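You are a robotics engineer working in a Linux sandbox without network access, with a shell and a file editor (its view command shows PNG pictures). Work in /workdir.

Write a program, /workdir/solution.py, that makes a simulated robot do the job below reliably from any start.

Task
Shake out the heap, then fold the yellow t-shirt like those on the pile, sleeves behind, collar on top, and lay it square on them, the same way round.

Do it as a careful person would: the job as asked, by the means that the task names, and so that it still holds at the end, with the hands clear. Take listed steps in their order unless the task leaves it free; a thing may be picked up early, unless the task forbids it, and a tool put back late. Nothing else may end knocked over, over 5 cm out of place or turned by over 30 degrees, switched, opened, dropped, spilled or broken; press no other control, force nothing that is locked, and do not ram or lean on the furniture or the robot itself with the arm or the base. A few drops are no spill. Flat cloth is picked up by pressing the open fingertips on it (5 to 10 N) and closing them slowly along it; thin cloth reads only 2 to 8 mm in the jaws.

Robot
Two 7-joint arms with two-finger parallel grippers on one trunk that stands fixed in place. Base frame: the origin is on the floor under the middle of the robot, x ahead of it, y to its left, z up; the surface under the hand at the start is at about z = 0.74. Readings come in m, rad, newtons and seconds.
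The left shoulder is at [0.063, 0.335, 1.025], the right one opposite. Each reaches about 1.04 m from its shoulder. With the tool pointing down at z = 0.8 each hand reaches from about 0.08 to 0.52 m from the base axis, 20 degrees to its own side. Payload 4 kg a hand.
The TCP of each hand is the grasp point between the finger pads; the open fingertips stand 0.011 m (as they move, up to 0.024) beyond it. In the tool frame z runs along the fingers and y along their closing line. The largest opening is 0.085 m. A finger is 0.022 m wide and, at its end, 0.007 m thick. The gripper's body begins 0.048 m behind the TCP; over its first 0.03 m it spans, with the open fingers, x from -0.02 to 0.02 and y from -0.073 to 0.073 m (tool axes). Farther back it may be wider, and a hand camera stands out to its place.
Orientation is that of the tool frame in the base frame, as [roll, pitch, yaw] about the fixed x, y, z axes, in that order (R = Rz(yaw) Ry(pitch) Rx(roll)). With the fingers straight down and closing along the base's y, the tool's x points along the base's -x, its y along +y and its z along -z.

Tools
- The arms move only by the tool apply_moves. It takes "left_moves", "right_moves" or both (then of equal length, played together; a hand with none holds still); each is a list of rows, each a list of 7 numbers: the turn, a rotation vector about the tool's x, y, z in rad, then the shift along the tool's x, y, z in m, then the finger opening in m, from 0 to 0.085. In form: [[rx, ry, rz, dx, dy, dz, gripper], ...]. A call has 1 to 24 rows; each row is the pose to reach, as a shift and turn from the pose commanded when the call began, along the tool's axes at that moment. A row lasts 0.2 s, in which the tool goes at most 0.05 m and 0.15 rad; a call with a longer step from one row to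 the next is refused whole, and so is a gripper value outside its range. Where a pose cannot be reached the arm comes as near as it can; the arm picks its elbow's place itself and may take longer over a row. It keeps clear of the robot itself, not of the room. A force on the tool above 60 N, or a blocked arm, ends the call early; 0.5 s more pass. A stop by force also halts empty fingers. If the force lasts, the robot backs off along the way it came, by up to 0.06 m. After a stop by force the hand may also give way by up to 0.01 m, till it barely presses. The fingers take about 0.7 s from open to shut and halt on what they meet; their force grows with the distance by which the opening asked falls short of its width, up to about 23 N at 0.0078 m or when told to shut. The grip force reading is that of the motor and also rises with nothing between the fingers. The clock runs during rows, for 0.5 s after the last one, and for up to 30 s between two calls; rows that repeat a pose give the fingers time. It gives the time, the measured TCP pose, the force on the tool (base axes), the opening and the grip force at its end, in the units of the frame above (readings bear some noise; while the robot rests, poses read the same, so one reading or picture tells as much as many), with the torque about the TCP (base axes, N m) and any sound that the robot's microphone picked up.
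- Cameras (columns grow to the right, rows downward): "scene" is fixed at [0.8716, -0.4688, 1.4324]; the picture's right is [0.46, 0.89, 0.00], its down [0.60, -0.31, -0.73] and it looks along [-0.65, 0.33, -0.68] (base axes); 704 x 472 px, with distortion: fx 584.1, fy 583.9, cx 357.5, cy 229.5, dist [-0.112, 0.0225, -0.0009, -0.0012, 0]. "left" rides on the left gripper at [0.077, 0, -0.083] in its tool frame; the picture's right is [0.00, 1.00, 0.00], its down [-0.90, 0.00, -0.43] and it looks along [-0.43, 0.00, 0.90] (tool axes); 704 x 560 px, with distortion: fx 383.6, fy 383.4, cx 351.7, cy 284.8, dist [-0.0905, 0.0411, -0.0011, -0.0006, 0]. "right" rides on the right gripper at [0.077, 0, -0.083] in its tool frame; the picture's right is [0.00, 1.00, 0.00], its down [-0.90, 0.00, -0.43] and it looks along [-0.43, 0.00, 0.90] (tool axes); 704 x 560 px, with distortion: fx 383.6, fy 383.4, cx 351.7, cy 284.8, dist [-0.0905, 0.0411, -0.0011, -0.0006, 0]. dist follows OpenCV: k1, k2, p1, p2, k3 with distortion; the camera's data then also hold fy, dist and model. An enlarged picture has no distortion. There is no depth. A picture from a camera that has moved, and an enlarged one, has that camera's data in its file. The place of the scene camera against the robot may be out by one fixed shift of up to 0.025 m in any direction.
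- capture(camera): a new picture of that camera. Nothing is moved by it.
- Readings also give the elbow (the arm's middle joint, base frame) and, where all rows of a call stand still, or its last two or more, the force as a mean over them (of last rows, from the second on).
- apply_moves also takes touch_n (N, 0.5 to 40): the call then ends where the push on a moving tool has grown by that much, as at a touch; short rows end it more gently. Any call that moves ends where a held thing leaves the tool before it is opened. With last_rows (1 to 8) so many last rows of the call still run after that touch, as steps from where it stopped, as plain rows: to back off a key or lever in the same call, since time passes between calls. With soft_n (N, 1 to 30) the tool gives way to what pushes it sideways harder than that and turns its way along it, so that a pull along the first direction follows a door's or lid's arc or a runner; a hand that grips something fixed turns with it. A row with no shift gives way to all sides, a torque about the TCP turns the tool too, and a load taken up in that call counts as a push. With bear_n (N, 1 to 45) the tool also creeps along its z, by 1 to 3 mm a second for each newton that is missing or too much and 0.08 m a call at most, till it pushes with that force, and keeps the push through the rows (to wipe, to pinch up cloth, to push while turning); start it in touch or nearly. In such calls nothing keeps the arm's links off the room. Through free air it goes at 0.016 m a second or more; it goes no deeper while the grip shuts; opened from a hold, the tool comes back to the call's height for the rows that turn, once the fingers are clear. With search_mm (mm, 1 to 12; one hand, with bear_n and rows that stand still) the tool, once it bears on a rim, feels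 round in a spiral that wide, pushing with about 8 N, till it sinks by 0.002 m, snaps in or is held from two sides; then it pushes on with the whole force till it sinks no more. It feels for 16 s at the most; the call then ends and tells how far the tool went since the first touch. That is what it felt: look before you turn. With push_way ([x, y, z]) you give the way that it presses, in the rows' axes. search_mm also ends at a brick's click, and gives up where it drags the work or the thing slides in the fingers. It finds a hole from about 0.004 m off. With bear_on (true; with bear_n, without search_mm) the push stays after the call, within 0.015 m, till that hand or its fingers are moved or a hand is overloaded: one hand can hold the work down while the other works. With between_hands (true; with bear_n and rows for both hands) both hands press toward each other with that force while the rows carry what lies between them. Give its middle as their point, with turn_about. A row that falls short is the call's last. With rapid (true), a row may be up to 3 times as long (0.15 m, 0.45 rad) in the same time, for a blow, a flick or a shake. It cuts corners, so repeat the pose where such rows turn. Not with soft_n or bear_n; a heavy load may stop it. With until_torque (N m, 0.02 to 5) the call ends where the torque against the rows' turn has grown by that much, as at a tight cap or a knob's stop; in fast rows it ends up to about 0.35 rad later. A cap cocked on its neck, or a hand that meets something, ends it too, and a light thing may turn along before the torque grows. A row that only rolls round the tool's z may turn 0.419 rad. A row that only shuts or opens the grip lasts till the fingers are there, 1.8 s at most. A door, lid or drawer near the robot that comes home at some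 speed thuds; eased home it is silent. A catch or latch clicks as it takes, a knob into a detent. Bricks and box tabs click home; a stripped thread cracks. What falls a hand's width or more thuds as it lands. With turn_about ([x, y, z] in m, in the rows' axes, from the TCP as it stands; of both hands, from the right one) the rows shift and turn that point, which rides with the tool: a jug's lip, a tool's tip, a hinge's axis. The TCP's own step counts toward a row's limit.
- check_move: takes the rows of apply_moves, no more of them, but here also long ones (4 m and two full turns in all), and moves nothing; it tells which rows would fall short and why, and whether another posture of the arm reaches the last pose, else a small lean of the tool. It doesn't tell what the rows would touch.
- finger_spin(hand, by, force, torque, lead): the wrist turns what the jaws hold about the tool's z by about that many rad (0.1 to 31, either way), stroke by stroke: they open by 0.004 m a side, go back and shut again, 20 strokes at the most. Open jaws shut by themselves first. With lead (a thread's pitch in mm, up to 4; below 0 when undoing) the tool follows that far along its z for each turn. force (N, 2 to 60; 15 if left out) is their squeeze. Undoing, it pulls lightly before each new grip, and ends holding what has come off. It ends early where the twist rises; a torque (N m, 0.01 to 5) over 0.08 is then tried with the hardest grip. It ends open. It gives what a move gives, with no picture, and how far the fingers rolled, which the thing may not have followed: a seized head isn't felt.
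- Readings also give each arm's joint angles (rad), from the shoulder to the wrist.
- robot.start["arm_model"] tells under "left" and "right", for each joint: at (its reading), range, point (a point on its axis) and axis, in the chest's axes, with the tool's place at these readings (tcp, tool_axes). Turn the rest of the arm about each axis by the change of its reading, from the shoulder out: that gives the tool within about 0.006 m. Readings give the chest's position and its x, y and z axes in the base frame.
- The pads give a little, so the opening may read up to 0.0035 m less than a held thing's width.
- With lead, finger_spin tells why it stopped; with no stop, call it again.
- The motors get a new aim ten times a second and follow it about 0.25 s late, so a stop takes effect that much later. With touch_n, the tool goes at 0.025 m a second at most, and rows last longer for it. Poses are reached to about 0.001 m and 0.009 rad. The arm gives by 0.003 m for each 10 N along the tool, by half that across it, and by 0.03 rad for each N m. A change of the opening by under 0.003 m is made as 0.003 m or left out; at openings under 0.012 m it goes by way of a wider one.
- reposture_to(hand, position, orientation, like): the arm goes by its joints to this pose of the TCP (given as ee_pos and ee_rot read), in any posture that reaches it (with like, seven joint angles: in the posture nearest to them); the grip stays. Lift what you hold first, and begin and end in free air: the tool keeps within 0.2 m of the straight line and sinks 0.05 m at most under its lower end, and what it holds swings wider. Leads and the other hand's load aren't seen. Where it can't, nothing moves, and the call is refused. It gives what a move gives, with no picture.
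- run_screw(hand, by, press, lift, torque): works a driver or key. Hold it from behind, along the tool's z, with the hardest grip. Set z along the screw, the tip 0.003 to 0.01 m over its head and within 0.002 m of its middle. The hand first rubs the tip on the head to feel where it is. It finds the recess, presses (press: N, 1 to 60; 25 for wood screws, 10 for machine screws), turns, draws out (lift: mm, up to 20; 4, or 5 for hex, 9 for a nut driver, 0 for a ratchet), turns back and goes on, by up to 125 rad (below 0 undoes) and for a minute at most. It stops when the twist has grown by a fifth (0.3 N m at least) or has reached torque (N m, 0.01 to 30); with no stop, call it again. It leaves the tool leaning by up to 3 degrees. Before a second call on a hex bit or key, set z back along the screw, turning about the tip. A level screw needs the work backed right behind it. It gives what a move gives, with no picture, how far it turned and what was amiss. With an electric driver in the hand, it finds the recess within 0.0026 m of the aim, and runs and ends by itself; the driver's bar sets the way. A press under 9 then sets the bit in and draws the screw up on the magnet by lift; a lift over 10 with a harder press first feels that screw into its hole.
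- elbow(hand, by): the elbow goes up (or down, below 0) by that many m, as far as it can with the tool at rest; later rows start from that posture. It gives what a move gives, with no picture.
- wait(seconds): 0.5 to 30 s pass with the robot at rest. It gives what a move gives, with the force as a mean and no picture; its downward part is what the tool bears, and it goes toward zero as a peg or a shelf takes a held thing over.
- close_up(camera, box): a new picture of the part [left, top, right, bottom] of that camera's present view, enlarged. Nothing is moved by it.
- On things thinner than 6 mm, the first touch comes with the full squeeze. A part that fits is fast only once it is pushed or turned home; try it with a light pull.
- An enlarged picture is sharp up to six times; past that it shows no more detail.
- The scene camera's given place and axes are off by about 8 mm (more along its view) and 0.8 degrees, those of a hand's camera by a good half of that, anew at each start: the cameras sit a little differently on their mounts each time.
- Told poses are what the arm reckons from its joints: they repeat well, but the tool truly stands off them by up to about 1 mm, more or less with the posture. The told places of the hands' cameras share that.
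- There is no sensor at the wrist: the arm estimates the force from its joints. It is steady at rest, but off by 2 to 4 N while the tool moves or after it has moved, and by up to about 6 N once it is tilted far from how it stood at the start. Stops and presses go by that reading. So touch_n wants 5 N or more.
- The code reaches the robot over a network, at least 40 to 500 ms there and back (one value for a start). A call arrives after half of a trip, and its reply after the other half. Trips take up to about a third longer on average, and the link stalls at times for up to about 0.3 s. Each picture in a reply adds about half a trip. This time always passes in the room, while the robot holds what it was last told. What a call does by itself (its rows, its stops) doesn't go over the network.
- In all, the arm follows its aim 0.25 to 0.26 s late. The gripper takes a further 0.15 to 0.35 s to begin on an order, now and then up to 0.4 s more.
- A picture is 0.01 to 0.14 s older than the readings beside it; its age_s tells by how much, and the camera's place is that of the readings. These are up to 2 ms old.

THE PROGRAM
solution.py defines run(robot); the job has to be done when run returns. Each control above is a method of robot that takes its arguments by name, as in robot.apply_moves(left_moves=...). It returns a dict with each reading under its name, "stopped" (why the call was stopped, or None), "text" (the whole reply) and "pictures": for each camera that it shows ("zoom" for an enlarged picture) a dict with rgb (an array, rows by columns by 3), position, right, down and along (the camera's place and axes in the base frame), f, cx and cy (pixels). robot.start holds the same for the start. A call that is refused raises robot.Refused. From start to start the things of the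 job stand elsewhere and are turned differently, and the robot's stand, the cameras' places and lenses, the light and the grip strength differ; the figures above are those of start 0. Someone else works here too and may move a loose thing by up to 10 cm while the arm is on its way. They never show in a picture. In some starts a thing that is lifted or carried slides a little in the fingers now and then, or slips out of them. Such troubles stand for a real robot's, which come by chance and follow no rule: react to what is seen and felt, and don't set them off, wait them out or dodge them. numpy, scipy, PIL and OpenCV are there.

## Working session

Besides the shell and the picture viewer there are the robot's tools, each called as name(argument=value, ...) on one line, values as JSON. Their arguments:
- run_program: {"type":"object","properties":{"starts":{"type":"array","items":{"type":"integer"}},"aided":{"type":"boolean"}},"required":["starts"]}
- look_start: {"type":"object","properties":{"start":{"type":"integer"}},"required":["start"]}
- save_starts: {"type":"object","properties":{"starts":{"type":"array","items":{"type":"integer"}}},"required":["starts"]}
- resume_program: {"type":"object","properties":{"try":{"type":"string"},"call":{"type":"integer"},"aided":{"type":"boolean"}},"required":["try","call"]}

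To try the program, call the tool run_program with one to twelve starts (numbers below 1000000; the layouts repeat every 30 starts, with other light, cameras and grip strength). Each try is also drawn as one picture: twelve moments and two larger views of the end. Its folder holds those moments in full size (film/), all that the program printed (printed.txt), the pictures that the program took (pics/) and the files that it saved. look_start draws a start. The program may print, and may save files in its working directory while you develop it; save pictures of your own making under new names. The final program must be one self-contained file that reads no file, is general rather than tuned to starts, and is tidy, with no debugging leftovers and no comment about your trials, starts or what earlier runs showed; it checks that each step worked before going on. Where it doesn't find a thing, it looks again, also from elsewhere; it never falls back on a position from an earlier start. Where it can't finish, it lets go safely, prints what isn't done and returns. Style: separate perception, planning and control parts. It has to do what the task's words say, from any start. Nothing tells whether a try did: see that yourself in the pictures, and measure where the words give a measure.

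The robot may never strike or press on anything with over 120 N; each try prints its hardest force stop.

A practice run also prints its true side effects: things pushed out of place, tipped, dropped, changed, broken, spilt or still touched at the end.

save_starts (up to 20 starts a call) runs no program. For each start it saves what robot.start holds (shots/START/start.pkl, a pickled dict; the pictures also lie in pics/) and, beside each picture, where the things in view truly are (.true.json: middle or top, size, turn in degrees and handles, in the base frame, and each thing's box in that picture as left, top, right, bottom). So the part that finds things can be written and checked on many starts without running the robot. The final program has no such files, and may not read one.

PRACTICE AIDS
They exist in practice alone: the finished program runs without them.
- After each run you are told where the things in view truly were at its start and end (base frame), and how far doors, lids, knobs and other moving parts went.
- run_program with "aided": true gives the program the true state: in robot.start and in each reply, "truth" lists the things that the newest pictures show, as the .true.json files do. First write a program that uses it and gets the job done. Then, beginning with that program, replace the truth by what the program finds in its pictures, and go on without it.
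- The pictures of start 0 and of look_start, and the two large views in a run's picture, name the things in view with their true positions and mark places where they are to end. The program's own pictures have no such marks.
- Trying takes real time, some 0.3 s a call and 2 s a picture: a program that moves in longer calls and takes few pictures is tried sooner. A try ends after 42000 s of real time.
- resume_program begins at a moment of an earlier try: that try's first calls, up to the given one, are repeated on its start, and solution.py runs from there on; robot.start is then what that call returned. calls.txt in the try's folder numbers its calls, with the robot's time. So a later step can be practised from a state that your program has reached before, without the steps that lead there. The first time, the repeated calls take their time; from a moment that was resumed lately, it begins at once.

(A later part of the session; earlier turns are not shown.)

```bash
cd /workdir && cat src/30_arms.py src/50_motion.py
```

```text
SHOULDER = {hand: np.array([0.063, 0.335 * SIDE[hand], 1.025]) for hand in HANDS}
UPPER_ARM, FOREARM, HAND_LENGTH = 0.421, 0.314, 0.309


def pose(point, heading, lean=(0.0, 0.0)):
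    """A hand pose: TCP, the lean of the fingers from straight down, the side its camera is on."""
    return np.array([*point, *lean, heading], float)


def tool_axes(q):
    q = np.asarray(q, float)
    zero = np.zeros_like(q[..., 0])
    lean = Rotation.from_rotvec(np.stack([q[..., 4], -q[..., 3], zero], -1))
    spin = Rotation.from_rotvec(np.stack([zero, zero, q[..., 5]], -1))
    return (lean * spin).as_matrix() * [1.0, -1.0, -1.0]


def fingertip_reach(opening):
    """How far the fingertips stand beyond the TCP at this opening."""
    return np.sqrt(0.0571 ** 2 - (opening / 2 - 0.005) ** 2) - 0.0329


class ArmShape:
    """The arm, elbow up, at a series of poses: balls that cover it and the strain on its joints."""

    HAND_BALLS = np.array([[0, 0, 0, 0.025], [0, 0.045, -0.06, 0.028], [0, -0.045, -0.06, 0.028],
                           [0.077, 0, -0.095, 0.032], [0.055, 0, -0.17, 0.04], [0, 0, -0.11, 0.05],
                           [0, 0, -0.16, 0.05], [0, 0, -0.21, 0.05], [0, 0, -0.26, 0.055],
                           [0, 0, -HAND_LENGTH, 0.06]])

    def __init__(self, hand, poses):
        axes = tool_axes(poses)
        wrist = poses[:, :3] - HAND_LENGTH * axes[:, :, 2]
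        span = dist(wrist, SHOULDER[hand])
        out = unit(wrist - SHOULDER[hand])
        up = unit([0, 0, 1] - out * out[:, 2:])
        held = np.clip(span, 0.15, UPPER_ARM + FOREARM - 0.002)[:, None]
        along = (held ** 2 + UPPER_ARM ** 2 - FOREARM ** 2) / (2 * held)
        elbow = SHOULDER[hand] + along * out + np.sqrt(UPPER_ARM ** 2 - along ** 2) * up
        bend = np.arccos(np.clip((unit(wrist - elbow) * axes[:, :, 2]).sum(1), -1, 1))
        twist = np.abs(poses[:, 5] - angle_of(out))
        self.strain = np.maximum(0, [10 * (span - 0.705), 10 * (0.29 - span), bend - rad(108),
                                     rad(20) - bend, twist - rad(155)])
        on_hand = poses[:, None, :3] + np.einsum("nij,kj->nki", axes, self.HAND_BALLS[:, :3])
        on_forearm = wrist[:, None] + np.linspace(0.2, 1, 5)[:, None] * (elbow - wrist)[:, None]
        self.balls = np.concatenate([on_hand, on_forearm], 1)
        self.radii = np.r_[self.HAND_BALLS[:, 3], np.full(5, 0.055)]

    def gap_to(self, other):
        gaps = dist(self.balls[:, :, None], other.balls[:, None]) - self.radii[:, None] - other.radii
        return gaps.min((1, 2))


class Track:
    """What one hand is to do: pinch at the first point, closing along `closing`, then pass the others.

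    Points are fingertip places (x, y, height over the table); turns are about the vertical.
    """

    def __init__(self, points, closing, turns=0.0, slack=rad(15)):
        self.points = np.array(points, float)
        self.closing = closing
        self.turns = np.zeros(len(self.points)) + turns
        self.slack = slack


def plan_poses(tracks, table_z):
    """Leans and headings that keep the tracks in reach and the arms apart: (poses, cost, fault)."""
    hands = list(tracks)
    count = len(tracks[hands[0]].points)

    def build(values, headings):
        poses = {}
        for hand, heading, v in zip(hands, headings, values.reshape(len(hands), count, 2)):
            track = tracks[hand]
            heading = heading + v[0, 0]
            leans = np.vstack([v[0, 1] * way(heading), v[1:]])
            q = np.column_stack([track.points + [0, 0, table_z], leans, heading + track.turns])
            q[:, :3] -= fingertip_reach(0) * tool_axes(q)[:, :, 2]
            poses[hand] = q
        return poses

    def faults(poses):
        shapes = [ArmShape(hand, np.vstack([q, (q[1:] + q[:-1]) / 2, q[[0, -1]] + [0, 0, 0.06, 0, 0, 0]]))
                  for hand, q in poses.items()]
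        found = [shape.strain.ravel() for shape in shapes]
        if len(shapes) == 2:
            found.append(10 * np.maximum(0, 0.04 - shapes[0].gap_to(shapes[1])))
        return np.concatenate(found)

    def residuals(values, headings):
        poses = build(values, headings)
        terms = [12 * faults(poses)]
        for hand, heading in zip(hands, headings):
            leans = poses[hand][:, 3:5]
            terms += [0.3 * leans.ravel(), 0.6 * leans[[0, -1]].ravel(), 0.7 * np.diff(leans, axis=0).ravel(),
                      [0.3 * (poses[hand][0, 5] - heading) / tracks[hand].slack]]
        return np.concatenate(terms)

    options = []
    for hand, track in tracks.items():
        outward = angle_of(track.points[:, :2] - SHOULDER[hand][:2]) - track.turns
        middle = (outward.min() + outward.max()) / 2
        options.append([middle + wrap(track.closing + s * np.pi / 2 - middle) for s in (1, -1)])
    fits = [(least_squares(residuals, np.zeros(len(hands) * count * 2), args=(headings,), max_nfev=25, ftol=1e-3),
             headings) for headings in itertools.product(*options)]
    fit, headings = min(fits, key=lambda item: item[0].cost)
    poses = build(fit.x, headings)
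    return poses, fit.cost, faults(poses).max()


class Arms:
    """Moves the hands through absolute poses. A state is a pose followed by the finger opening."""

    def __init__(self, robot):
        self.robot = robot
        self.reading = robot.start
        self.state = {}
        for hand in HANDS:
            outward = angle_of(self.position(hand) - SHOULDER[hand])
            heading = outward - SIDE[hand] * self.reading[hand + "_joint angles"][6]
            self.state[hand] = np.r_[self.measured(hand, heading), min(self.opening(hand), OPEN)]

    def position(self, hand):
        return np.array(self.reading[hand + "_ee_pos"], float)

    def rotation(self, hand):
        return Rotation.from_euler("xyz", self.reading[hand + "_ee_rot"]).as_matrix()

    def opening(self, hand):
        return self.reading[hand + "_gripper_width"]

    def push(self, hand):
        return self.reading[hand + "_ft_force"][2]

    def measured(self, hand, near_heading):
        axes = self.rotation(hand)
        lean = unit(axes[:2, 2]) * np.arccos(np.clip(-axes[2, 2], -1, 1))
        heading = angle_of(Rotation.from_rotvec([-lean[1], lean[0], 0]).apply(axes[:, 0]))
        return pose(self.position(hand), near_heading + wrap(heading - near_heading), lean)

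    def rows(self, legs, step, turn):
        """Cuts legs into rows of states. A leg maps hands to poses and may give grip, rows and step."""
        now = {hand: self.state[hand] for hand in HANDS if any(hand in leg for leg in legs)}
        rows = []
        for leg in legs:
            goal = {hand: np.r_[leg.get(hand, state)[:6], leg.get("grip", state[6])] for hand, state in now.items()}
            count = leg.get("rows", 1)
            for hand in now:
                samples = Rotation.from_matrix(tool_axes(np.linspace(now[hand], goal[hand], 9)))
                swing = 8 * (samples[:-1].inv() * samples[1:]).magnitude().max()
                shift = dist(goal[hand][:3], now[hand][:3])
                count = max(count, int(np.ceil(max(shift / leg.get("step", step), swing / turn))))
            rows += [{hand: now[hand] + (goal[hand] - now[hand]) * (k + 1) / count for hand in now}
                     for k in range(count)]
            now = goal
        return rows

    def move(self, *legs, **options):
        """Plays the legs; returns whether they ran to their end."""
        rows = self.rows(legs, *((0.11, 0.36) if options.get("rapid") else (0.044, 0.13)))
        for first in range(0, len(rows), 24):
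            part = rows[first:first + 24]
            moves = {}
            for hand in part[0]:
                origin, axes = self.state[hand][:3], tool_axes(self.state[hand])
                states = np.array([row[hand] for row in part])
                turns = Rotation.from_matrix(axes.T @ tool_axes(states)).as_rotvec()
                moves[hand + "_moves"] = np.column_stack(
                    [turns, (states[:, :3] - origin) @ axes, np.clip(states[:, 6], 0, OPEN)]).tolist()
            self.reading = self.robot.apply_moves(**moves, **options)
            self.aim = part[-1]
            for hand, state in part[-1].items():
                self.state[hand] = np.r_[self.measured(hand, state[5]), state[6]]
            if self.reading["stopped"]:
                return False
        return True
```

```bash
cd /workdir && cat dev/e4.py dev/t.py dev/spy.py dev/mk.sh dev/lib.py dev/show.py
```

```text
PARK = {"left": pose([0.40, 0.32, 1.02], rad(-40)), "right": pose([0.45, -0.13, 1.30], 0, (rad(19), 0))}
UP = np.array([0, 0, 1.0, 0, 0, 0])
TAB = 0.028


class Exp:
    def __init__(self, robot):
        self.robot, self.arms = robot, Arms(robot)
        self.z = 0.74
        self.mount = np.zeros(7)

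    def calibrate(self):
        pics = []
        for q in (pose([0.48, -0.30, 1.05], rad(-140)), pose([0.50, -0.42, 1.12], rad(-60), (0.1, 0)), pose([0.45, -0.3, 1.2], 0, (rad(19), 0)), pose([0.52, -0.20, 1.03], rad(100))):
            self.arms.move({"right": q, "left": PARK["left"], "grip": OPEN}, {"rows": 3}, rapid=True)
            pics.append(self.robot.capture(camera="right")["pictures"]["right"])
        self.mount = fit_mount(pics)

    def look(self, z=0.004):
        self.arms.move({**PARK, "grip": OPEN}, {"rows": 2}, rapid=True)
        self.cam = Camera(self.robot.close_up(camera="right", box=[130, 10, 574, 363])["pictures"]["zoom"], self.mount)
        self.view = TopView(self.cam, self.z + z)
        return self.view.shirt_outline()

    def look_pile(self):
        self.arms.move({"right": pose([0.43, -0.56, 1.10], 0, (rad(19), 0)), "grip": OPEN}, {"rows": 2}, rapid=True)
        return TopView(Camera(self.robot.close_up(camera="right", box=[130, 10, 574, 363])["pictures"]["zoom"], self.mount), 0.778)

    def at(self, q, opening, height, back):
        ax = tool_axes(q)
        tip = q[:3] + fingertip_reach(0) * ax[:, 2]
        tip[2] = self.z + height + 0.011 * abs(ax[2, 0])
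        tip[:2] -= back
        return np.r_[tip - fingertip_reach(opening) * ax[:, 2], q[3:]]

    def pinch(self, Q, T, gap=0.034, height=0.001):
        a = self.arms
        def at(w, z):
            out = {}
            for h, q in Q.items():
                y = tool_axes(q[0])[:2, 1]
                out[h] = self.at(q[0], w, z, w / 2 * y * np.sign(y @ way(T[h].closing)))
            return out
        a.move({**at(gap, 0.12), "grip": gap}, rapid=True)
        a.move(at(gap, height + 0.02), {**at(gap, height), "rows": 2}, {**at(gap * .95, height), "grip": gap * .75}, *[{**at(gap * (s + .2), height), "grip": gap * s} for s in (0.55, 0.36, 0)], {**at(0.003, height), "rows": 3})

    def release(self, Q, onward):
        a = self.arms
        a.move({**{h: a.state[h] for h in Q}, "grip": 0.03}, {h: a.state[h][:6] + np.r_[0.025 * onward, 0.012, 0, 0, 0] for h in Q}, {h: a.state[h][:6] + np.r_[0.04 * onward, 0.09, 0, 0, 0] for h in Q})

    def best(self, options):
        r = [(plan_poses(T, self.z), T) for T in options]
        (Q, c, f), T = min(r, key=lambda x: x[0][1])
        LOG("plan", c, f, *[np.degrees(q[[0, -1], 3:]).round() for q in Q.values()])
        return Q, T

    def either(self, a, b):
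        return [{"left": a, "right": b}, {"left": b, "right": a}]

    def lay(self, grips, body, flip, width, targets, hang):
        opts = []
        m = (grips[0][0] + grips[1][0]) / 2
        for end, toward in targets:
            turn = wrap(toward - angle_of(body) - (0 if flip else np.pi))
            start = end - (hang + 0.03) * way(toward)
            tr = []
            for p, c in grips:
                o = way(angle_of(p - m) + turn) * width / 2
                half = way(angle_of(p - m) + turn / 2) * width / 2
                tr.append(Track([[*p, 0], [*(p + 0.03 * body), 0.1], [*((m + start) / 2 + half), hang * 0.95], [*(start + o), hang + 0.05], [*(start + 0.2 * (end - start) + o), hang * 0.65], [*(start + 0.6 * (end - start) + o), hang * 0.22], [*(end + o), 0.008]], c, np.array([0, 0, .5, 1, 1, 1, 1]) * turn, slack=rad(25)))
            opts += self.either(*tr)
        Q, T = self.best(opts)
        self.pinch(Q, T)
        leg = lambda i, **k: {**{h: q[i] for h, q in Q.items()}, **k}
        self.arms.move(leg(1, step=0.05), leg(2, step=0.06), leg(3, step=0.05), {"rows": 3}, rapid=True)
        for c in ("left", "right"):
            self.robot.capture(camera=c)
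        self.arms.move(leg(4), leg(5), leg(6))
        pts = T["right"].points
        self.release(Q, unit(pts[-1, :2] - pts[-2, :2]))

    def fold(self, grips, line_point, over, land, rise=0.85, gap=0.034, height=0.001):
        tr = []
        for p, c in grips:
            r = (line_point - p) @ over
            tr.append(Track([[*(p + over * r * (1 - np.cos(a))), rise * r * np.sin(a) + land * a / np.pi] for a in np.linspace(0, np.pi, 7)], c, slack=rad(20)))
        Q, T = self.best(self.either(*tr))
        self.pinch(Q, T, gap, height)
        legs = [{**{h: q[i] for h, q in Q.items()}, "step": 0.035} for i in range(1, 7)]
        self.arms.move(*legs)
        self.robot.capture(camera="scene")
        self.release(Q, over)


def body_frame(o, F):
    for _ in range(2):
        u, v = F.to_own(o).T
        lines = [np.polyfit(v[k], u[k], 1) for k in ((s * u > 0.08) & (v > 0.04) & (v < 0.2) for s in (1, -1))]
        a, b = (lines[0] + lines[1]) / 2
        hem = np.median(v[(np.abs(u) < 0.1) & (v < 0.1)])
        F = Frame(F.to_table([a * hem + b, hem]), F.angle - np.arctan(a))
    return F


def side_fold(e, o, F, s, half=0.092):
    own = F.to_own(o)
    u, v = s * own[:, 0], own[:, 1]
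    edge = np.median(u[(u > 0.1) & (v > 0.015) & (v < 0.06)])
    sleeve = own[(u > u.max() - 0.022)]
    tipv = sleeve[:, 1].mean()
    g = [(F.to_table([s * (edge - TAB), 0.025]), angle_of(-s * F.u)), (F.to_table([s * (u.max() - TAB - 0.008), tipv]), angle_of(-s * F.u))]
    e.fold(g, F.to_table([s * half, 0]), -s * F.u, 0.012)


def cross_fold(e, o, F, length=0.222):
    u, v = F.to_own(o).T
    top = v.max()
    k = (v > top - 0.08) & (v < top - 0.03)
    g = []
    for uu in (u[k].max() - 0.022, u[k].min() + 0.022):
        g.append((F.to_table([uu, v[np.abs(u - uu) < 0.004].max() - 0.03]), F.angle + np.pi))
    e.fold(g, F.to_table([0, top - length]), -F.v, 0.02, height=0.003)


def carry_fold_end(e, B, pile, hang=0.24):
    p = B.to_table([0, -B.length / 2 + 0.03])
    turn = wrap(pile.angle - B.angle)
    L = B.length
    end = pile.to_table([0, -L / 2 + 0.03])
    T = {"right": Track([[*p, 0], [*(p + 0.02 * B.v), 0.1], [*(p + 0.1 * B.v), hang + 0.03], [*(end + (L - 0.04) * pile.v), hang + 0.04], [*(end + (L - 0.06) * pile.v), 0.042 + L - 0.04], [*(end + 0.08 * pile.v), 0.042 + 0.08], [*end, 0.042 + 0.012]], B.angle, np.array([0, 0, 0, 1, 1, 1, 1]) * turn, slack=rad(3))}
    Q, T = e.best([T])
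    e.pinch(Q, T, 0.04, 0.003)
    leg = lambda i, **k: {**{h: q[i] for h, q in Q.items()}, **k}
    e.arms.move(leg(1), leg(2), {**leg(3), "left": pose([0.5, -0.15, 0.95], rad(-80), rad(80) * way(rad(-80)))}, {"rows": 3})
    e.robot.capture(camera="left")
    e.arms.move(leg(4, step=0.03), leg(5, step=0.03))
    e.robot.capture(camera="left")
    e.arms.move(leg(6, step=0.03))
    e.robot.capture(camera="left")
    e.release(Q, -pile.v)


def hem_grips(o, body):
    F = Frame(o.mean(0), angle_of(body))
    own = F.to_own(o)
    own = own[own[:, 1] < -0.03]
    c = [F.to_table(own[(s * own[:, 0] - own[:, 1]).argmax()]) for s in (1, -1)]
    along = unit(c[1] - c[0])
    body = normal(along) * np.sign(normal(along) @ body)
    g = []
    for p, s in zip(c, (1, -1)):
        inward = unit(body + 0.6 * s * along)
        g.append((p + 0.032 * inward, angle_of(inward)))
    return g, body




def run(robot):
    robot.start = robot.wait(seconds=0.5)
    e = Exp(robot)
    e.calibrate()
    a = e.arms
    trials = [(-0.13, 0.028, 0.034, 0.001, 1, 0), (-0.04, 0.028, 0.034, -0.001, 0, 0), (-0.22, 0.018, 0.03, -0.001, 1, 10),
              (-0.13, 0.018, 0.03, -0.001, -1, 0), (-0.04, 0.02, 0.03, -0.001, 1, 35), (-0.22, 0.035, 0.026, -0.001, 0, 0)]
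    for y, tab, gap, h, bias, lean in trials:
        o = e.look()
        x = o[np.abs(o[:, 1] - y) < 0.005][:, 0].max()
        L = rad(lean)
        def at(w, z):
            q = pose([0, 0, 0], rad(-90), (-L, 0))
            ax = tool_axes(q)
            cx = x - tab + gap / 2 * np.cos(L) - bias * (gap - w) / 2 * np.cos(L)
            tip = np.array([cx, y, 0.74 + z + (w / 2 + 0.007) * np.sin(L)])
            q[:3] = tip - fingertip_reach(w) * ax[:, 2]
            return {"right": q}
        a.move({**at(gap, 0.1), "grip": gap}, rapid=True)
        a.move(at(gap, h + 0.02), {**at(gap, h), "rows": 2})
        box = [232, 270, 472, 460]
        robot.close_up(camera="right", box=box)
        a.move(*[{**at(gap * min(1, s + .15), h), "grip": gap * s} for s in (0.8, 0.6, 0.4, 0)], {**at(0.003, h), "rows": 2})
        robot.close_up(camera="right", box=box)
        q = at(0.003, 0.04); q["right"][0] -= 0.015
        a.move({**q, "rows": 2})
        LOG("TRIAL", y, tab, gap, h, bias, lean, a.opening("right"))
        robot.close_up(camera="right", box=box)
        a.move({**at(0.003, 0.008), "rows": 2})
        e.release({"right": 0}, np.array([1.0, 0]))
    e.look()


import pickle as _pk, time as _tm, sys as _sys


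def LOG(*a):
    with open("log.txt", "a") as f:
        print(*[np.round(x, 4).tolist() if isinstance(x, (np.ndarray, float, np.floating)) else x for x in a], file=f)


class Spy:
    def __init__(self, robot):
        self._r, self.start, self.Refused = robot, robot.start, robot.Refused
        self.n, self.t0, self.last = 0, _tm.time(), robot.start

    def shirt(self):
        for t in self.last.get("truth") or []:
            if "yellow" in t["name"]:
                return t

    def __getattr__(self, name):
        fn = getattr(self._r, name)

        def call(**kw):
            r = fn(**kw)
            self.n += 1
            fr = _sys._getframe(1)
            who = fr.f_back.f_code.co_name
            head = f"#{self.n} {name} {who} t={r.get('t')} real={_tm.time() - self.t0:.0f}"
            if name in ("capture", "close_up"):
                pic = r["pictures"]["zoom" if name == "close_up" else kw["camera"]]
                meta = {k: v for k, v in pic.items() if k != "rgb"}
                _pk.dump({"pic": meta, "png": cv2.imencode(".png", pic["rgb"])[1], "truth": r.get("truth")}, open(f"s{self.n:03d}_{kw['camera']}_{who}.pkl", "wb"))
                if r.get("truth"):
                    self.last = dict(self.last, truth=r["truth"])
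                LOG(head, {k: v for k, v in (self.shirt() or {}).items() if k in ("own_corners", "neck", "lies_open", "top_z")})
            elif "left_ee_pos" in r:
                self.last = r
                hs = [h for h in HANDS if h + "_moves" in kw or kw.get("hand") == h]
                part = fr.f_locals.get("part")
                txt = [f"{h[0]}{np.round(r[h + '_ee_pos'], 4).tolist()} F{r[h + '_ft_force']} w{r[h + '_gripper_width']}" + (f" SHORT {dist(part[-1][h][:3], r[h + '_ee_pos']):.3f} {r[h + '_joint angles']}" if part and dist(part[-1][h][:3], r[h + '_ee_pos']) > 0.007 else "") for h in hs]
                extra = [l for l in r["text"].split("\n") if l and not l.startswith(("stopped", "left_", "right_", "chest", "t:", "left joints", "right joints"))]
                LOG(head, f"rows={len(part) if part else ''}", *txt, (r["stopped"] or "")[:110], *extra)
            return r
        return call


_run = run


def run(robot):
    _run(Spy(robot))
cd /workdir; cat src/*.py "$@" dev/spy.py > solution.py; python3 -m py_compile solution.py
import sys,glob,pickle,os,re
sys.path.insert(0,'/workdir/dev')
from mont import mont
for _f in sorted(glob.glob('/workdir/src/*.py')): exec(compile(open(_f).read(),_f,'exec'))
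def loadp(f):
    d=pickle.load(open(f,'rb'))
    if 'png' in d: d['pic']['rgb']=cv2.imdecode(d['png'],1)
    d['shirt']=next((t for t in d.get('truth') or [] if 'yellow' in t['name']),None)
    return d
def runs(n): return sorted(glob.glob(f'/workdir/runs/{n}_*'),key=lambda s:int(re.findall(r'\d+',s)[-1]))
def nm(f): return f.replace('/workdir/runs/','').replace('_start','/').split('_')[0]
def ortho(cam,z=.744,x0=.27,x1=.92,y0=-.45,y1=.2,res=.001):
    X,Y=np.meshgrid(np.arange(x0,x1,res),np.arange(y0,y1,res),indexing='ij')
    uv=cam.project(np.dstack([X,Y,np.full_like(X,z)])).astype(np.float32)
    return cv2.remap(cam.rgb,uv,None,cv2.INTER_LINEAR)[...,::-1].copy(),(lambda p:np.int32(np.round((np.asarray(p)[...,1::-1]-[y0,x0])/res)))
def marked(f,**k):
    d=loadp(f); o,px=ortho(Camera(d['pic']),**k)
    if d['shirt']:
        for p,c in zip(d['shirt']['own_corners']+[d['shirt']['neck']],[(0,0,255),(0,0,255),(255,0,0),(255,0,0),(0,160,0)]): cv2.circle(o,px(p),6,c,-1)
    return o
import sys; sys.path.insert(0,'/workdir/dev')
from lib import *
r=sorted(glob.glob('/workdir/runs/*'))[-1] if sys.argv[1]=='last' else glob.glob(f'/workdir/runs/{sys.argv[1]}')[0]
fs=sorted(glob.glob(r+'/s*.pkl'))
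if len(sys.argv)>4: fs=eval('fs'+sys.argv[4])
mont([loadp(f)['pic']['rgb'][...,::-1].copy() for f in fs],int(sys.argv[2]),int(sys.argv[3]),names=[nm(f) for f in fs])
```

```bash
cd /workdir && cat dev/e3.py; echo ------; sed -n '/^def run/,$p' runs/006_start10/solution.py | head -120; cat dev/fake.py
```

```text
PARK = {"left": pose([0.40, 0.30, 1.02], rad(-40)), "right": pose([0.45, -0.13, 1.30], 0, (rad(19), 0))}
UP = np.array([0, 0, 1.0, 0, 0, 0])


class Exp:
    def __init__(self, robot):
        self.robot, self.arms = robot, Arms(robot)
        self.z = 0.74
        self.felt = {h: 0.74 for h in HANDS}
        self.gap, self.depth, self.bear = 0.04, 0.0, False

    def feel(self):
        for h, xy in (("left", (0.5, 0.06)), ("right", (0.70, -0.2))):
            q = pose([*xy, 0.74 + 0.024], PARK[h][5])
            self.arms.move({h: q + 0.12 * UP, "grip": 0}, rapid=True)
            self.arms.move({h: q + 0.02 * UP})
            f0 = self.arms.push(h)
            self.arms.move({h: q - 0.02 * UP, "step": 0.004}, touch_n=8)
            f = self.arms.push(h) - f0
            self.felt[h] = self.arms.position(h)[2] - 0.024
            LOG("felt", h, self.felt[h], f)
            self.arms.move({h: q + 0.15 * UP}, {h: PARK[h], "grip": OPEN}, rapid=True)

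    def look(self):
        self.arms.move({**PARK, "grip": OPEN}, rapid=True)
        cam = Camera(self.robot.capture(camera="right")["pictures"]["right"])
        self.robot.close_up(camera="right", box=[130, 0, 574, 353])
        return TopView(cam, self.z + 0.004).shirt_outline()

    def at(self, h, q, opening, height):
        ax = tool_axes(q)
        tip = q[:3] + fingertip_reach(0) * ax[:, 2]
        tip[2] = self.felt[h] + height + 0.011 * abs(ax[2, 0])
        return np.r_[tip - fingertip_reach(opening) * ax[:, 2], q[3:]]

    def pinch(self, Q, height=None):
        a = self.arms
        h0 = -self.depth if height is None else height
        at = lambda w, z: {h: self.at(h, q[0], w, z) for h, q in Q.items()}
        a.move({**at(self.gap, 0.14), "grip": self.gap}, rapid=True)
        ws = np.linspace(self.gap, 0, 6)[1:]
        if self.bear and height is None:
            a.move(at(self.gap, 0.02), {**at(self.gap, 0.003), "rows": 2})
            a.move({**at(self.gap, 0.003), "rows": 3}, *[{"grip": w} for w in ws], bear_n=8)
        else:
            a.move(at(self.gap, h0 + 0.02), {**at(self.gap, h0), "rows": 2}, *[{**at(w, h0 + 0.0002 * i), "grip": w} for i, w in enumerate(ws)])
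        LOG("pinched", [a.opening(h) for h in Q])

    def release(self, Q):
        a = self.arms
        a.move({**{h: a.state[h] for h in Q}, "grip": 0.035}, {h: a.state[h][:6] + 0.09 * UP for h in Q})

    def plan(self, tracks):
        Q, cost, fault = plan_poses(tracks, self.z)
        LOG("plan", cost, fault, *[np.degrees(q[:, 3:]).round() for q in Q.values()])
        return Q

    def shake(self, Q, i, d):
        at = lambda s: {h: q[i] + s * np.r_[d, 0, 0, 0] for h, q in Q.items()}
        return [at(1), at(0), at(1), at(0), {"rows": 2}]

    def trail(self, p, closing, height=None, top=0.56):
        F, N = np.array([0.86, -0.26]), np.array([0.39, 0.02])
        Q = self.plan({"right": Track([[*p, 0], [*p, 0.15], [*F, top], [*(F + 0.2 * (N - F)), top * 0.55], [*(F + 0.6 * (N - F)), 0.12], [*N, 0.02]], closing, slack=rad(40))})
        self.pinch(Q, height)
        leg = lambda i, **k: {**{h: q[i] for h, q in Q.items()}, **k}
        self.arms.move(leg(1, step=0.05), leg(2, step=0.08), *self.shake(Q, 2, [0, 0, -0.08]), rapid=True)
        self.arms.move(leg(3), leg(4), leg(5))
        self.release(Q)
        return N

    def spread(self, pts, closings, width, end, toward, hang, shake=True):
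        """pts: two points; ends at end +- width/2 along normal(toward)."""
        best = None
        d = way(toward)
        n = normal(d)
        start = end - min(hang + 0.04, self.room(end, -d)) * d
        for order in ((0, 1), (1, 0)):
            for sign in (1, -1):
                turn = wrap(angle_of(sign * n) - angle_of(pts[order[0]] - pts[order[1]]))
                if abs(turn) > rad(140) or (pts[order[0]] - pts[order[1]])[1] < -0.1 or (sign * n)[1] < -0.3:
                    continue
                tr = {}
                for h, i in zip(HANDS, order):
                    o = sign * SIDE[h] * n * width / 2
                    m = (pts[0] + pts[1]) / 2
                    half = way(angle_of(pts[i] - m) + turn / 2) * width / 2
                    tr[h] = Track([[*pts[i], 0], [*pts[i], 0.1], [*((m + start) / 2 + half), hang * 0.8], [*(start + o), hang + 0.04], [*(start + 0.2 * (end - start) + o), hang * 0.6], [*(start + 0.6 * (end - start) + o), hang * 0.2], [*(end + o), 0.012]], closings[i], np.array([0, 0, .5, 1, 1, 1, 1]) * turn, slack=rad(25))
                Q, cost, fault = plan_poses(tr, self.z)
                if best is None or cost < best[1]:
                    best = Q, cost, fault
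        Q = best[0]
        LOG("plan", best[1], best[2], *[np.degrees(q[:, 3:]).round() for q in Q.values()])
        self.pinch(Q)
        leg = lambda i, **k: {**{h: q[i] for h, q in Q.items()}, **k}
        self.arms.move(leg(1, step=0.05), leg(2, step=0.07), leg(3, step=0.07), *(self.shake(Q, 3, [0, 0, -0.06]) if shake else [{"rows": 2}]), rapid=True)
        self.robot.capture(camera="scene")
        self.arms.move(leg(4), leg(5), leg(6))
        self.release(Q)

    def room(self, p, d):
        lo, hi = np.array([0.34, -0.36]), np.array([0.80, 0.10])
        return min(((hi[k] if d[k] > 0 else lo[k]) - p[k]) / d[k] for k in (0, 1) if abs(d[k]) > 1e-3)


def tip_of(outline, origin, inset=0.018):
    tip = outline[dist(outline, origin).argmax()]
    near = outline[dist(outline, tip) < 0.04]
    inward = unit(unit(near.mean(0) - tip) + 0.5 * unit(origin - tip))
    return tip + inset * inward, angle_of(inward)


def run(robot):
    e = Exp(robot)
    k = STARTS.index(round(float(robot.start["pictures"]["scene"]["position"][0]), 4))
    e.bear = k % 4 == 3
    e.depth = [0.0, 0.002, -0.001, 0][k % 4]
    across = np.pi / 2 * (k // 4 != 1)
    reach = [0.13, 0.17, 0.21][k % 3]
    LOG("variant", k, e.bear, e.depth, across, reach)
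    e.arms.move(PARK, rapid=True)
    e.feel()
    o = e.look()
    if k % 2:
        N = e.trail(o.mean(0), np.pi / 2, 0.035, 0.48)
    else:
        p, a = tip_of(o, o.mean(0))
        N = e.trail(p, a + across)
    for it in range(3):
        o = e.look()
        p, a = tip_of(o, N)
        p2, a2 = tip_of(o, p)
        LOG("length", dist(p, p2))
        if dist(p, p2) > 0.44 or it == 2:
            break
        e.trail(p, a + across)
    e.spread([p, p2], [a + across, a2 + across], dist(p, p2) - 0.005, np.array([0.40, -0.13]), np.pi, 0.30)
    o = e.look()
    neck = np.array(robot.shirt()["neck"][:2])
    i = dist(o, neck).argmin()
    if robot.shirt()["lies_open"] < 0.5 or dist(o[i], neck) > 0.03:
        return
    o = np.roll(o, -i, 0)
    pts, cl = [], []
    for oo in (o, o[::-1]):
        j = np.argmax(dist(oo, neck) > reach)
        n = normal(unit(oo[j + 10] - oo[j - 10]))
        if cv2.pointPolygonTest(np.float32(o), tuple(oo[j] + 0.006 * n), False) < 0:
            n = -n
        pts.append(oo[j] + 0.014 * n)
        cl.append(angle_of(n) + (np.pi / 2 if k >= 8 else 0))
    e.spread(pts, cl, 2 * reach * 0.93, np.array([0.38, -0.12]), np.pi, 0.38)
    e.look()
------
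def run(robot):
    robot.start = robot.wait(seconds=0.5)
    e = Exp(robot)
    flip = robot.start["t"] > 150
    o = e.look()
    g, body = hem_grips(o, np.array([-1.0, 0]))
    e.lay(g, body, flip, dist(g[0][0], g[1][0]), [(np.array([0.565, 0.075]), rad(88))], 0.385)
    o = e.look()
    F = body_frame(o, Frame([0.565, 0.10], rad(268)))
    for s in (1, -1):
        side_fold(e, o, F, s)
        o = e.look()
    cross_fold(e, o, F)
    o = e.look(0.01)
    a = edge_angle(o)
    B = Box(o, a + np.pi / 2 * np.round(wrap(F.angle + np.pi - a) / (np.pi / 2)))
    LOG("bundle", B.width, B.length)
    pile = find_pile(e.look_pile())
    carry_fold_end(e, B, pile)
    e.look_pile()
    robot.capture(camera="left")


import pickle as _pk, time as _tm, sys as _sys


def LOG(*a):
    with open("log.txt", "a") as f:
        print(*[np.round(x, 4).tolist() if isinstance(x, (np.ndarray, float, np.floating)) else x for x in a], file=f)


class Spy:
    def __init__(self, robot):
        self._r, self.start, self.Refused = robot, robot.start, robot.Refused
        self.n, self.t0, self.last = 0, _tm.time(), robot.start

    def shirt(self):
        for t in self.last.get("truth") or []:
            if "yellow" in t["name"]:
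                return t

    def __getattr__(self, name):
        fn = getattr(self._r, name)

        def call(**kw):
            r = fn(**kw)
            self.n += 1
            fr = _sys._getframe(1)
            who = fr.f_back.f_code.co_name
            head = f"#{self.n} {name} {who} t={r.get('t')} real={_tm.time() - self.t0:.0f}"
            if name in ("capture", "close_up"):
                pic = r["pictures"]["zoom" if name == "close_up" else kw["camera"]]
                meta = {k: v for k, v in pic.items() if k != "rgb"}
                _pk.dump({"pic": meta, "png": cv2.imencode(".png", pic["rgb"])[1], "truth": r.get("truth")}, open(f"s{self.n:03d}_{kw['camera']}_{who}.pkl", "wb"))
                if r.get("truth"):
                    self.last = dict(self.last, truth=r["truth"])
                LOG(head, {k: v for k, v in (self.shirt() or {}).items() if k in ("own_corners", "neck", "lies_open", "top_z")})
            elif "left_ee_pos" in r:
                self.last = r
                hs = [h for h in HANDS if h + "_moves" in kw or kw.get("hand") == h]
                part = fr.f_locals.get("part")
                txt = [f"{h[0]}{np.round(r[h + '_ee_pos'], 4).tolist()} F{r[h + '_ft_force']} w{r[h + '_gripper_width']}" + (f" SHORT {dist(part[-1][h][:3], r[h + '_ee_pos']):.3f} {r[h + '_joint angles']}" if part and dist(part[-1][h][:3], r[h + '_ee_pos']) > 0.007 else "") for h in hs]
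                extra = [l for l in r["text"].split("\n") if l and not l.startswith(("stopped", "left_", "right_", "chest", "t:", "left joints", "right joints"))]
                LOG(head, f"rows={len(part) if part else ''}", *txt, (r["stopped"] or "")[:110], *extra)
            return r
        return call


_run = run


def run(robot):
    _run(Spy(robot))
"""Dry run: ideal kinematic robot, replays stored pictures; catches exceptions and refused rows."""
import sys,pickle,numpy as np,importlib.util,os,time
from scipy.spatial.transform import Rotation as R
class Fake:
    class Refused(Exception): pass
    def __init__(s,pics):
        s.start=pickle.load(open('/workdir/shots/2/start.pkl','rb')); s.r=dict(s.start); s.pics=pics; s.r['text']=''
    def apply_moves(s,rapid=False,**kw):
        s.r=dict(s.r); s.r['stopped']=None
        for h in ('left','right'):
            if h+'_moves' not in kw: continue
            m=np.array(kw[h+'_moves']); assert 1<=len(m)<=24
            mm=np.vstack([np.zeros(7),m]); k=3 if rapid else 1
            assert np.linalg.norm(np.diff(mm[:,3:6],axis=0),axis=1).max()<=.05*k
            rr=R.from_rotvec(mm[:,:3]); assert (rr[:-1].inv()*rr[1:]).magnitude().max()<=.15*k
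            R0=R.from_euler('xyz',s.r[h+'_ee_rot'])
            p=np.array(s.r[h+'_ee_pos'])+R0.apply(m[-1,3:6])
            if 'touch_n' in kw: p[2]=max(p[2],.764); s.r['stopped']='touch'
            s.r[h+'_ee_pos']=p.tolist(); s.r[h+'_ee_rot']=(R0*rr[-1]).as_euler('xyz').tolist(); s.r[h+'_gripper_width']=max(m[-1,6],.004)
        s.r['t']+=len(m)*.2+.7
        return s.r
    def capture(s,camera):
        d=s.pics[0]; s.r['truth']=d['truth']; return {'pictures':{camera:d['pic'],'zoom':d['pic']},'truth':d['truth']}
    def close_up(s,camera,box): return s.capture(camera)
if __name__=='__main__':
    sp=importlib.util.spec_from_file_location('s','/workdir/solution.py'); m=importlib.util.module_from_spec(sp); sp.loader.exec_module(m)
    os.makedirs('/tmp/fake',exist_ok=True); os.chdir('/tmp/fake'); open('log.txt','w')
    m.run(Fake([pickle.load(open('/workdir/runs/004_start2/s012_right_top.pkl','rb'))]))
```

```bash
cd /workdir && python3 dev/show.py 006_start10 5 380 && cat runs/006_start10/log.txt | cut -c1-230 | head -70
```

```text
#1 wait run t=156.0 real=1 rows= 
#2 apply_moves look t=157.3 real=2 rows=1 l[0.3999, 0.3207, 1.0193] F[0.1, 0.9, 3.3] w0.0847 r[0.4502, -0.13, 1.3003] F[0.4, -0.9, -1.2] w0.0852 
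#3 close_up run t=None real=3 {'top_z': 0.762, 'own_corners': [[0.675, -0.282, 0.745], [0.668, 0.03, 0.753], [0.372, 0.108, 0.757], [0.377, -0.355, 0.749]], 'lies_open': 0.75, 'neck': [0.44, -0.121, 0.746]}
plan 0.2617 0.002 [[6.0, -9.0, 122.0], [7.0, -10.0, 29.0]] [[0.0, 0.0, 59.0], [1.0, 1.0, -33.0]]
#4 apply_moves pinch t=165.4 real=11 rows=8 l[0.6591, 0.0246, 0.8851] F[-0.9, 2.4, 1.9] w0.0343 r[0.6644, -0.2766, 0.8848] F[-0.5, -0.3, -0.5] w0.0343 
#5 apply_moves pinch t=174.2 real=64 rows=12 l[0.6465, 0.019, 0.7678] F[0.5, 1.9, 4.9] w0.0024 r[0.6505, -0.2699, 0.7663] F[0.5, -0.8, 3.4] w0.0029 
#6 apply_moves lay t=178.8 real=114 rows=17 l[0.6767, -0.3306, 1.1842] F[0.0, 0.9, 2.1] w0.0024 r[0.4101, -0.3327, 1.198] F[0.8, 0.0, -0.3] w0.0029 
#7 capture run t=None real=122 {'top_z': 1.185, 'own_corners': [[0.411, -0.334, 1.172], [0.683, -0.342, 1.177], [0.728, -0.362, 0.844], [0.38, -0.361, 0.831]], 'lies_open': 0.17, 'neck': [0.586, -0.329, 0.769]}
#8 capture run t=None real=131 {'top_z': 1.185, 'own_corners': [[0.411, -0.334, 1.172], [0.683, -0.342, 1.177], [0.737, -0.344, 0.843], [0.385, -0.352, 0.829]], 'lies_open': 0.19, 'neck': [0.586, -0.321, 0.768]}
#9 apply_moves lay t=187.7 real=221 rows=16 l[0.7051, 0.0732, 0.7705] F[0.1, -0.3, 3.7] w0.0024 r[0.4236, 0.0795, 0.7717] F[-0.8, -0.3, -0.3] w0.0029 
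#10 apply_moves release t=190.8 real=247 rows=4 l[0.7076, 0.1121, 0.8597] F[-0.9, 0.7, 1.1] w0.0305 r[0.4251, 0.1182, 0.8612] F[0.5, -0.3, 0.4] w0.0295 
#11 apply_moves look t=194.0 real=250 rows=5 l[0.4004, 0.3201, 1.0209] F[0.5, 0.0, 1.7] w0.0852 r[0.4491, -0.131, 1.2989] F[-1.4, -0.4, -0.4] w0.0852 
#12 close_up run t=None real=252 {'top_z': 0.772, 'own_corners': [[0.415, 0.079, 0.751], [0.705, 0.087, 0.759], [0.791, -0.242, 0.748], [0.351, -0.24, 0.751]], 'lies_open': 0.9, 'neck': [0.595, -0.313, 0.743]}
plan 0.0011 0.0003 [[-0.0, 0.0, 92.0], [0.0, 0.0, 92.0]] [[0.0, -3.0, 91.0], [0.0, -0.0, 91.0]]
#13 apply_moves pinch t=201.8 real=260 rows=7 l[0.4318, 0.0544, 0.8834] F[-0.3, 1.2, 3.2] w0.0341 r[0.3618, -0.2219, 0.884] F[0.7, -0.3, 0.1] w0.0336 
#14 apply_moves pinch t=206.5 real=310 rows=12 l[0.4471, 0.0534, 0.7672] F[-1.0, 0.6, 6.2] w0.0029 r[0.3751, -0.2207, 0.7668] F[0.2, -0.4, 3.5] w0.0031 
#15 apply_moves fold t=210.1 real=355 rows=12 l[0.5321, 0.0563, 0.7752] F[-0.9, 1.0, 6.0] w0.0029 r[0.6208, -0.2178, 0.7752] F[-0.4, 0.0, 0.6] w0.0031 
#16 capture side_fold t=None real=365 {'top_z': 0.778, 'own_corners': [[0.532, 0.09, 0.767], [0.704, 0.094, 0.752], [0.792, -0.242, 0.748], [0.62, -0.235, 0.759]], 'lies_open': 0.68, 'neck': [0.592, -0.312, 0.743]}
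#17 apply_moves release t=214.0 real=401 rows=4 l[0.5716, 0.0556, 0.8635] F[0.2, 1.1, 1.6] w0.0295 r[0.6602, -0.2172, 0.8644] F[0.8, 0.8, -0.2] w0.03 
#18 apply_moves look t=218.1 real=404 rows=7 l[0.4, 0.3207, 1.0193] F[0.0, 0.1, 2.8] w0.0852 r[0.4495, -0.1312, 1.2989] F[0.1, -0.3, -1.0] w0.0852 
#19 close_up run t=None real=406 {'top_z': 0.777, 'own_corners': [[0.556, 0.091, 0.771], [0.704, 0.094, 0.752], [0.792, -0.242, 0.748], [0.641, -0.23, 0.753]], 'lies_open': 0.68, 'neck': [0.592, -0.312, 0.743]}
plan 0.0429 0.0013 [[0.0, -4.0, 92.0], [0.0, -0.0, 92.0]] [[3.0, 15.0, 79.0], [0.0, 1.0, 79.0]]
#20 apply_moves pinch t=227.0 real=416 rows=7 l[0.7317, 0.0661, 0.8831] F[-0.1, 0.8, 2.2] w0.0343 r[0.7923, -0.2164, 0.8849] F[0.5, -1.2, -0.9] w0.0343 
#21 apply_moves pinch t=231.4 real=461 rows=12 l[0.7175, 0.0636, 0.7677] F[1.4, -1.6, 6.6] w0.0031 r[0.7787, -0.214, 0.7685] F[0.9, -0.9, 1.8] w0.0031 
#22 apply_moves fold t=234.9 real=508 rows=12 l[0.6335, 0.059, 0.7749] F[0.8, -0.2, 4.3] w0.0029 r[0.5872, -0.2122, 0.7763] F[1.2, -0.6, 2.5] w0.0031 
#23 capture side_fold t=None real=520 {'top_z': 0.782, 'own_corners': [[0.556, 0.092, 0.771], [0.635, 0.092, 0.746], [0.589, -0.235, 0.767], [0.634, -0.229, 0.754]], 'lies_open': 0.49, 'neck': [0.591, -0.312, 0.742]}
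#24 apply_moves release t=238.3 real=556 rows=4 l[0.5927, 0.0581, 0.8641] F[1.4, 0.4, 2.7] w0.03 r[0.5469, -0.2138, 0.8654] F[0.3, -1.5, -0.5] w0.0305 
#25 apply_moves look t=241.7 real=560 rows=7 l[0.4001, 0.3211, 1.0193] F[0.1, 0.2, 2.8] w0.0852 r[0.4503, -0.1292, 1.3] F[0.1, 0.3, -1.1] w0.0852 
#26 close_up run t=None real=561 {'top_z': 0.778, 'own_corners': [[0.557, 0.092, 0.771], [0.643, 0.093, 0.745], [0.552, -0.227, 0.777], [0.639, -0.23, 0.753]], 'lies_open': 0.5, 'neck': [0.593, -0.314, 0.742]}
plan 0.1108 0.0002 [[24.0, 1.0, -177.0], [3.0, -8.0, -177.0]] [[-6.0, 0.0, -4.0], [-1.0, 9.0, -4.0]]
#27 apply_moves pinch t=251.0 real=571 rows=7 l[0.5183, -0.2956, 0.8848] F[-0.7, 0.5, 2.5] w0.0336 r[0.6661, -0.3059, 0.8852] F[0.4, 0.3, 0.6] w0.0341 
#28 apply_moves pinch t=259.9 real=634 rows=12 l[0.5154, -0.2824, 0.7711] F[0.5, -0.4, 5.8] w0.0 r[0.6666, -0.2876, 0.7682] F[0.4, 0.0, 1.4] w0.0031 
#29 apply_moves fold t=264.9 real=680 rows=18 l[0.5137, 0.063, 0.7833] F[1.3, -0.2, 2.5] w0.0 r[0.6528, 0.0709, 0.7817] F[0.5, -0.7, -0.2] w0.0031 
#30 capture cross_fold t=None real=687 {'top_z': 0.809, 'own_corners': [[0.555, 0.086, 0.766], [0.642, 0.09, 0.744], [0.623, -0.064, 0.749], [0.637, 0.011, 0.759]], 'lies_open': 0.26, 'neck': [0.644, 0.038, 0.768]}
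#31 apply_moves release t=269.3 real=716 rows=4 l[0.5124, 0.1035, 0.873] F[0.6, 0.5, 2.5] w0.03 r[0.6517, 0.1098, 0.8704] F[1.0, 0.4, -0.1] w0.0305 
#32 apply_moves look t=273.2 real=719 rows=7 l[0.4004, 0.3196, 1.0202] F[1.7, -0.2, 3.5] w0.0852 r[0.4509, -0.1283, 1.3008] F[-1.0, -1.4, -0.5] w0.0852 
#33 close_up run t=None real=720 {'top_z': 0.806, 'own_corners': [[0.556, 0.087, 0.758], [0.643, 0.086, 0.744], [0.622, -0.066, 0.748], [0.637, 0.007, 0.76]], 'lies_open': 0.26, 'neck': [0.643, 0.035, 0.771]}
bundle 0.1924 0.2143
#34 apply_moves look_pile t=277.8 real=723 rows=5 r[0.4299, -0.5581, 1.1006] F[-0.2, -0.6, -0.8] w0.0852 
#35 close_up run t=None real=724 {'top_z': 0.806, 'own_corners': [[0.556, 0.087, 0.758], [0.643, 0.086, 0.744], [0.622, -0.066, 0.748], [0.637, 0.007, 0.76]], 'lies_open': 0.26, 'neck': [0.643, 0.035, 0.771]}
plan 0.0002 0.0 [[0.0, 0.0, 3.0], [0.0, 0.0, -76.0]]
#36 apply_moves pinch t=282.4 real=728 rows=5 r[0.5998, -0.1064, 0.8822] F[-0.1, -0.8, -0.2] w0.0401 
#37 apply_moves pinch t=285.9 real=760 rows=12 r[0.6018, -0.0866, 0.7685] F[0.9, -2.6, 3.1] w0.0036 
#38 apply_moves carry_fold_end t=292.7 real=827 rows=24 l[0.4987, -0.1502, 0.9494] F[0.6, -0.3, 5.7] w0.0852 r[0.5491, -0.5392, 1.0428] F[0.2, -0.2, -0.9] w0.0036 
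#39 capture run t=None real=832 {'top_z': 1.034, 'own_corners': [[0.489, -0.514, 0.789], [0.53, -0.615, 0.805], [0.544, -0.562, 0.951], [0.569, -0.591, 0.894]], 'lies_open': 0.12, 'neck': [0.569, -0.568, 0.834]}
#40 apply_moves carry_fold_end t=296.0 real=860 rows=7 r[0.4552, -0.5656, 0.8863] F[-0.2, -0.2, -0.4] w0.0036 
#41 capture run t=None real=867 {'top_z': 0.877, 'own_corners': [[0.483, -0.518, 0.79], [0.539, -0.615, 0.789], [0.474, -0.573, 0.806], [0.549, -0.594, 0.8]], 'lies_open': 0.18, 'neck': [0.554, -0.575, 0.783]}
#42 apply_moves carry_fold_end t=298.6 real=892 rows=4 r[0.3783, -0.5847, 0.8179] F[0.5, -0.5, 1.8] w0.0036 
#43 capture run t=None real=902 {'top_z': 0.849, 'own_corners': [[0.47, -0.519, 0.79], [0.515, -0.629, 0.799], [0.44, -0.583, 0.804], [0.507, -0.609, 0.815]], 'lies_open': 0.19, 'neck': [0.533, -0.587, 0.791]}
#44 apply_moves release t=302.0 real=932 rows=4 r[0.3397, -0.5943, 0.9079] F[0.0, -0.3, -0.2] w0.0305 
#45 apply_moves look_pile t=304.5 real=939 rows=4 r[0.4308, -0.5594, 1.1006] F[-0.2, 0.0, 0.6] w0.0852 
#46 close_up run t=None real=941 {'top_z': 0.84, 'own_corners': [[0.47, -0.519, 0.791], [0.52, -0.627, 0.792], [0.445, -0.583, 0.805], [0.514, -0.606, 0.81]], 'lies_open': 0.2, 'neck': [0.535, -0.584, 0.783]}
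#47 capture run t=None real=942 {'top_z': 0.84, 'own_corners': [[0.47, -0.519, 0.791], [0.52, -0.627, 0.792], [0.445, -0.583, 0.805], [0.514, -0.606, 0.81]], 'lies_open': 0.2, 'neck': [0.535, -0.584, 0.783]}
```

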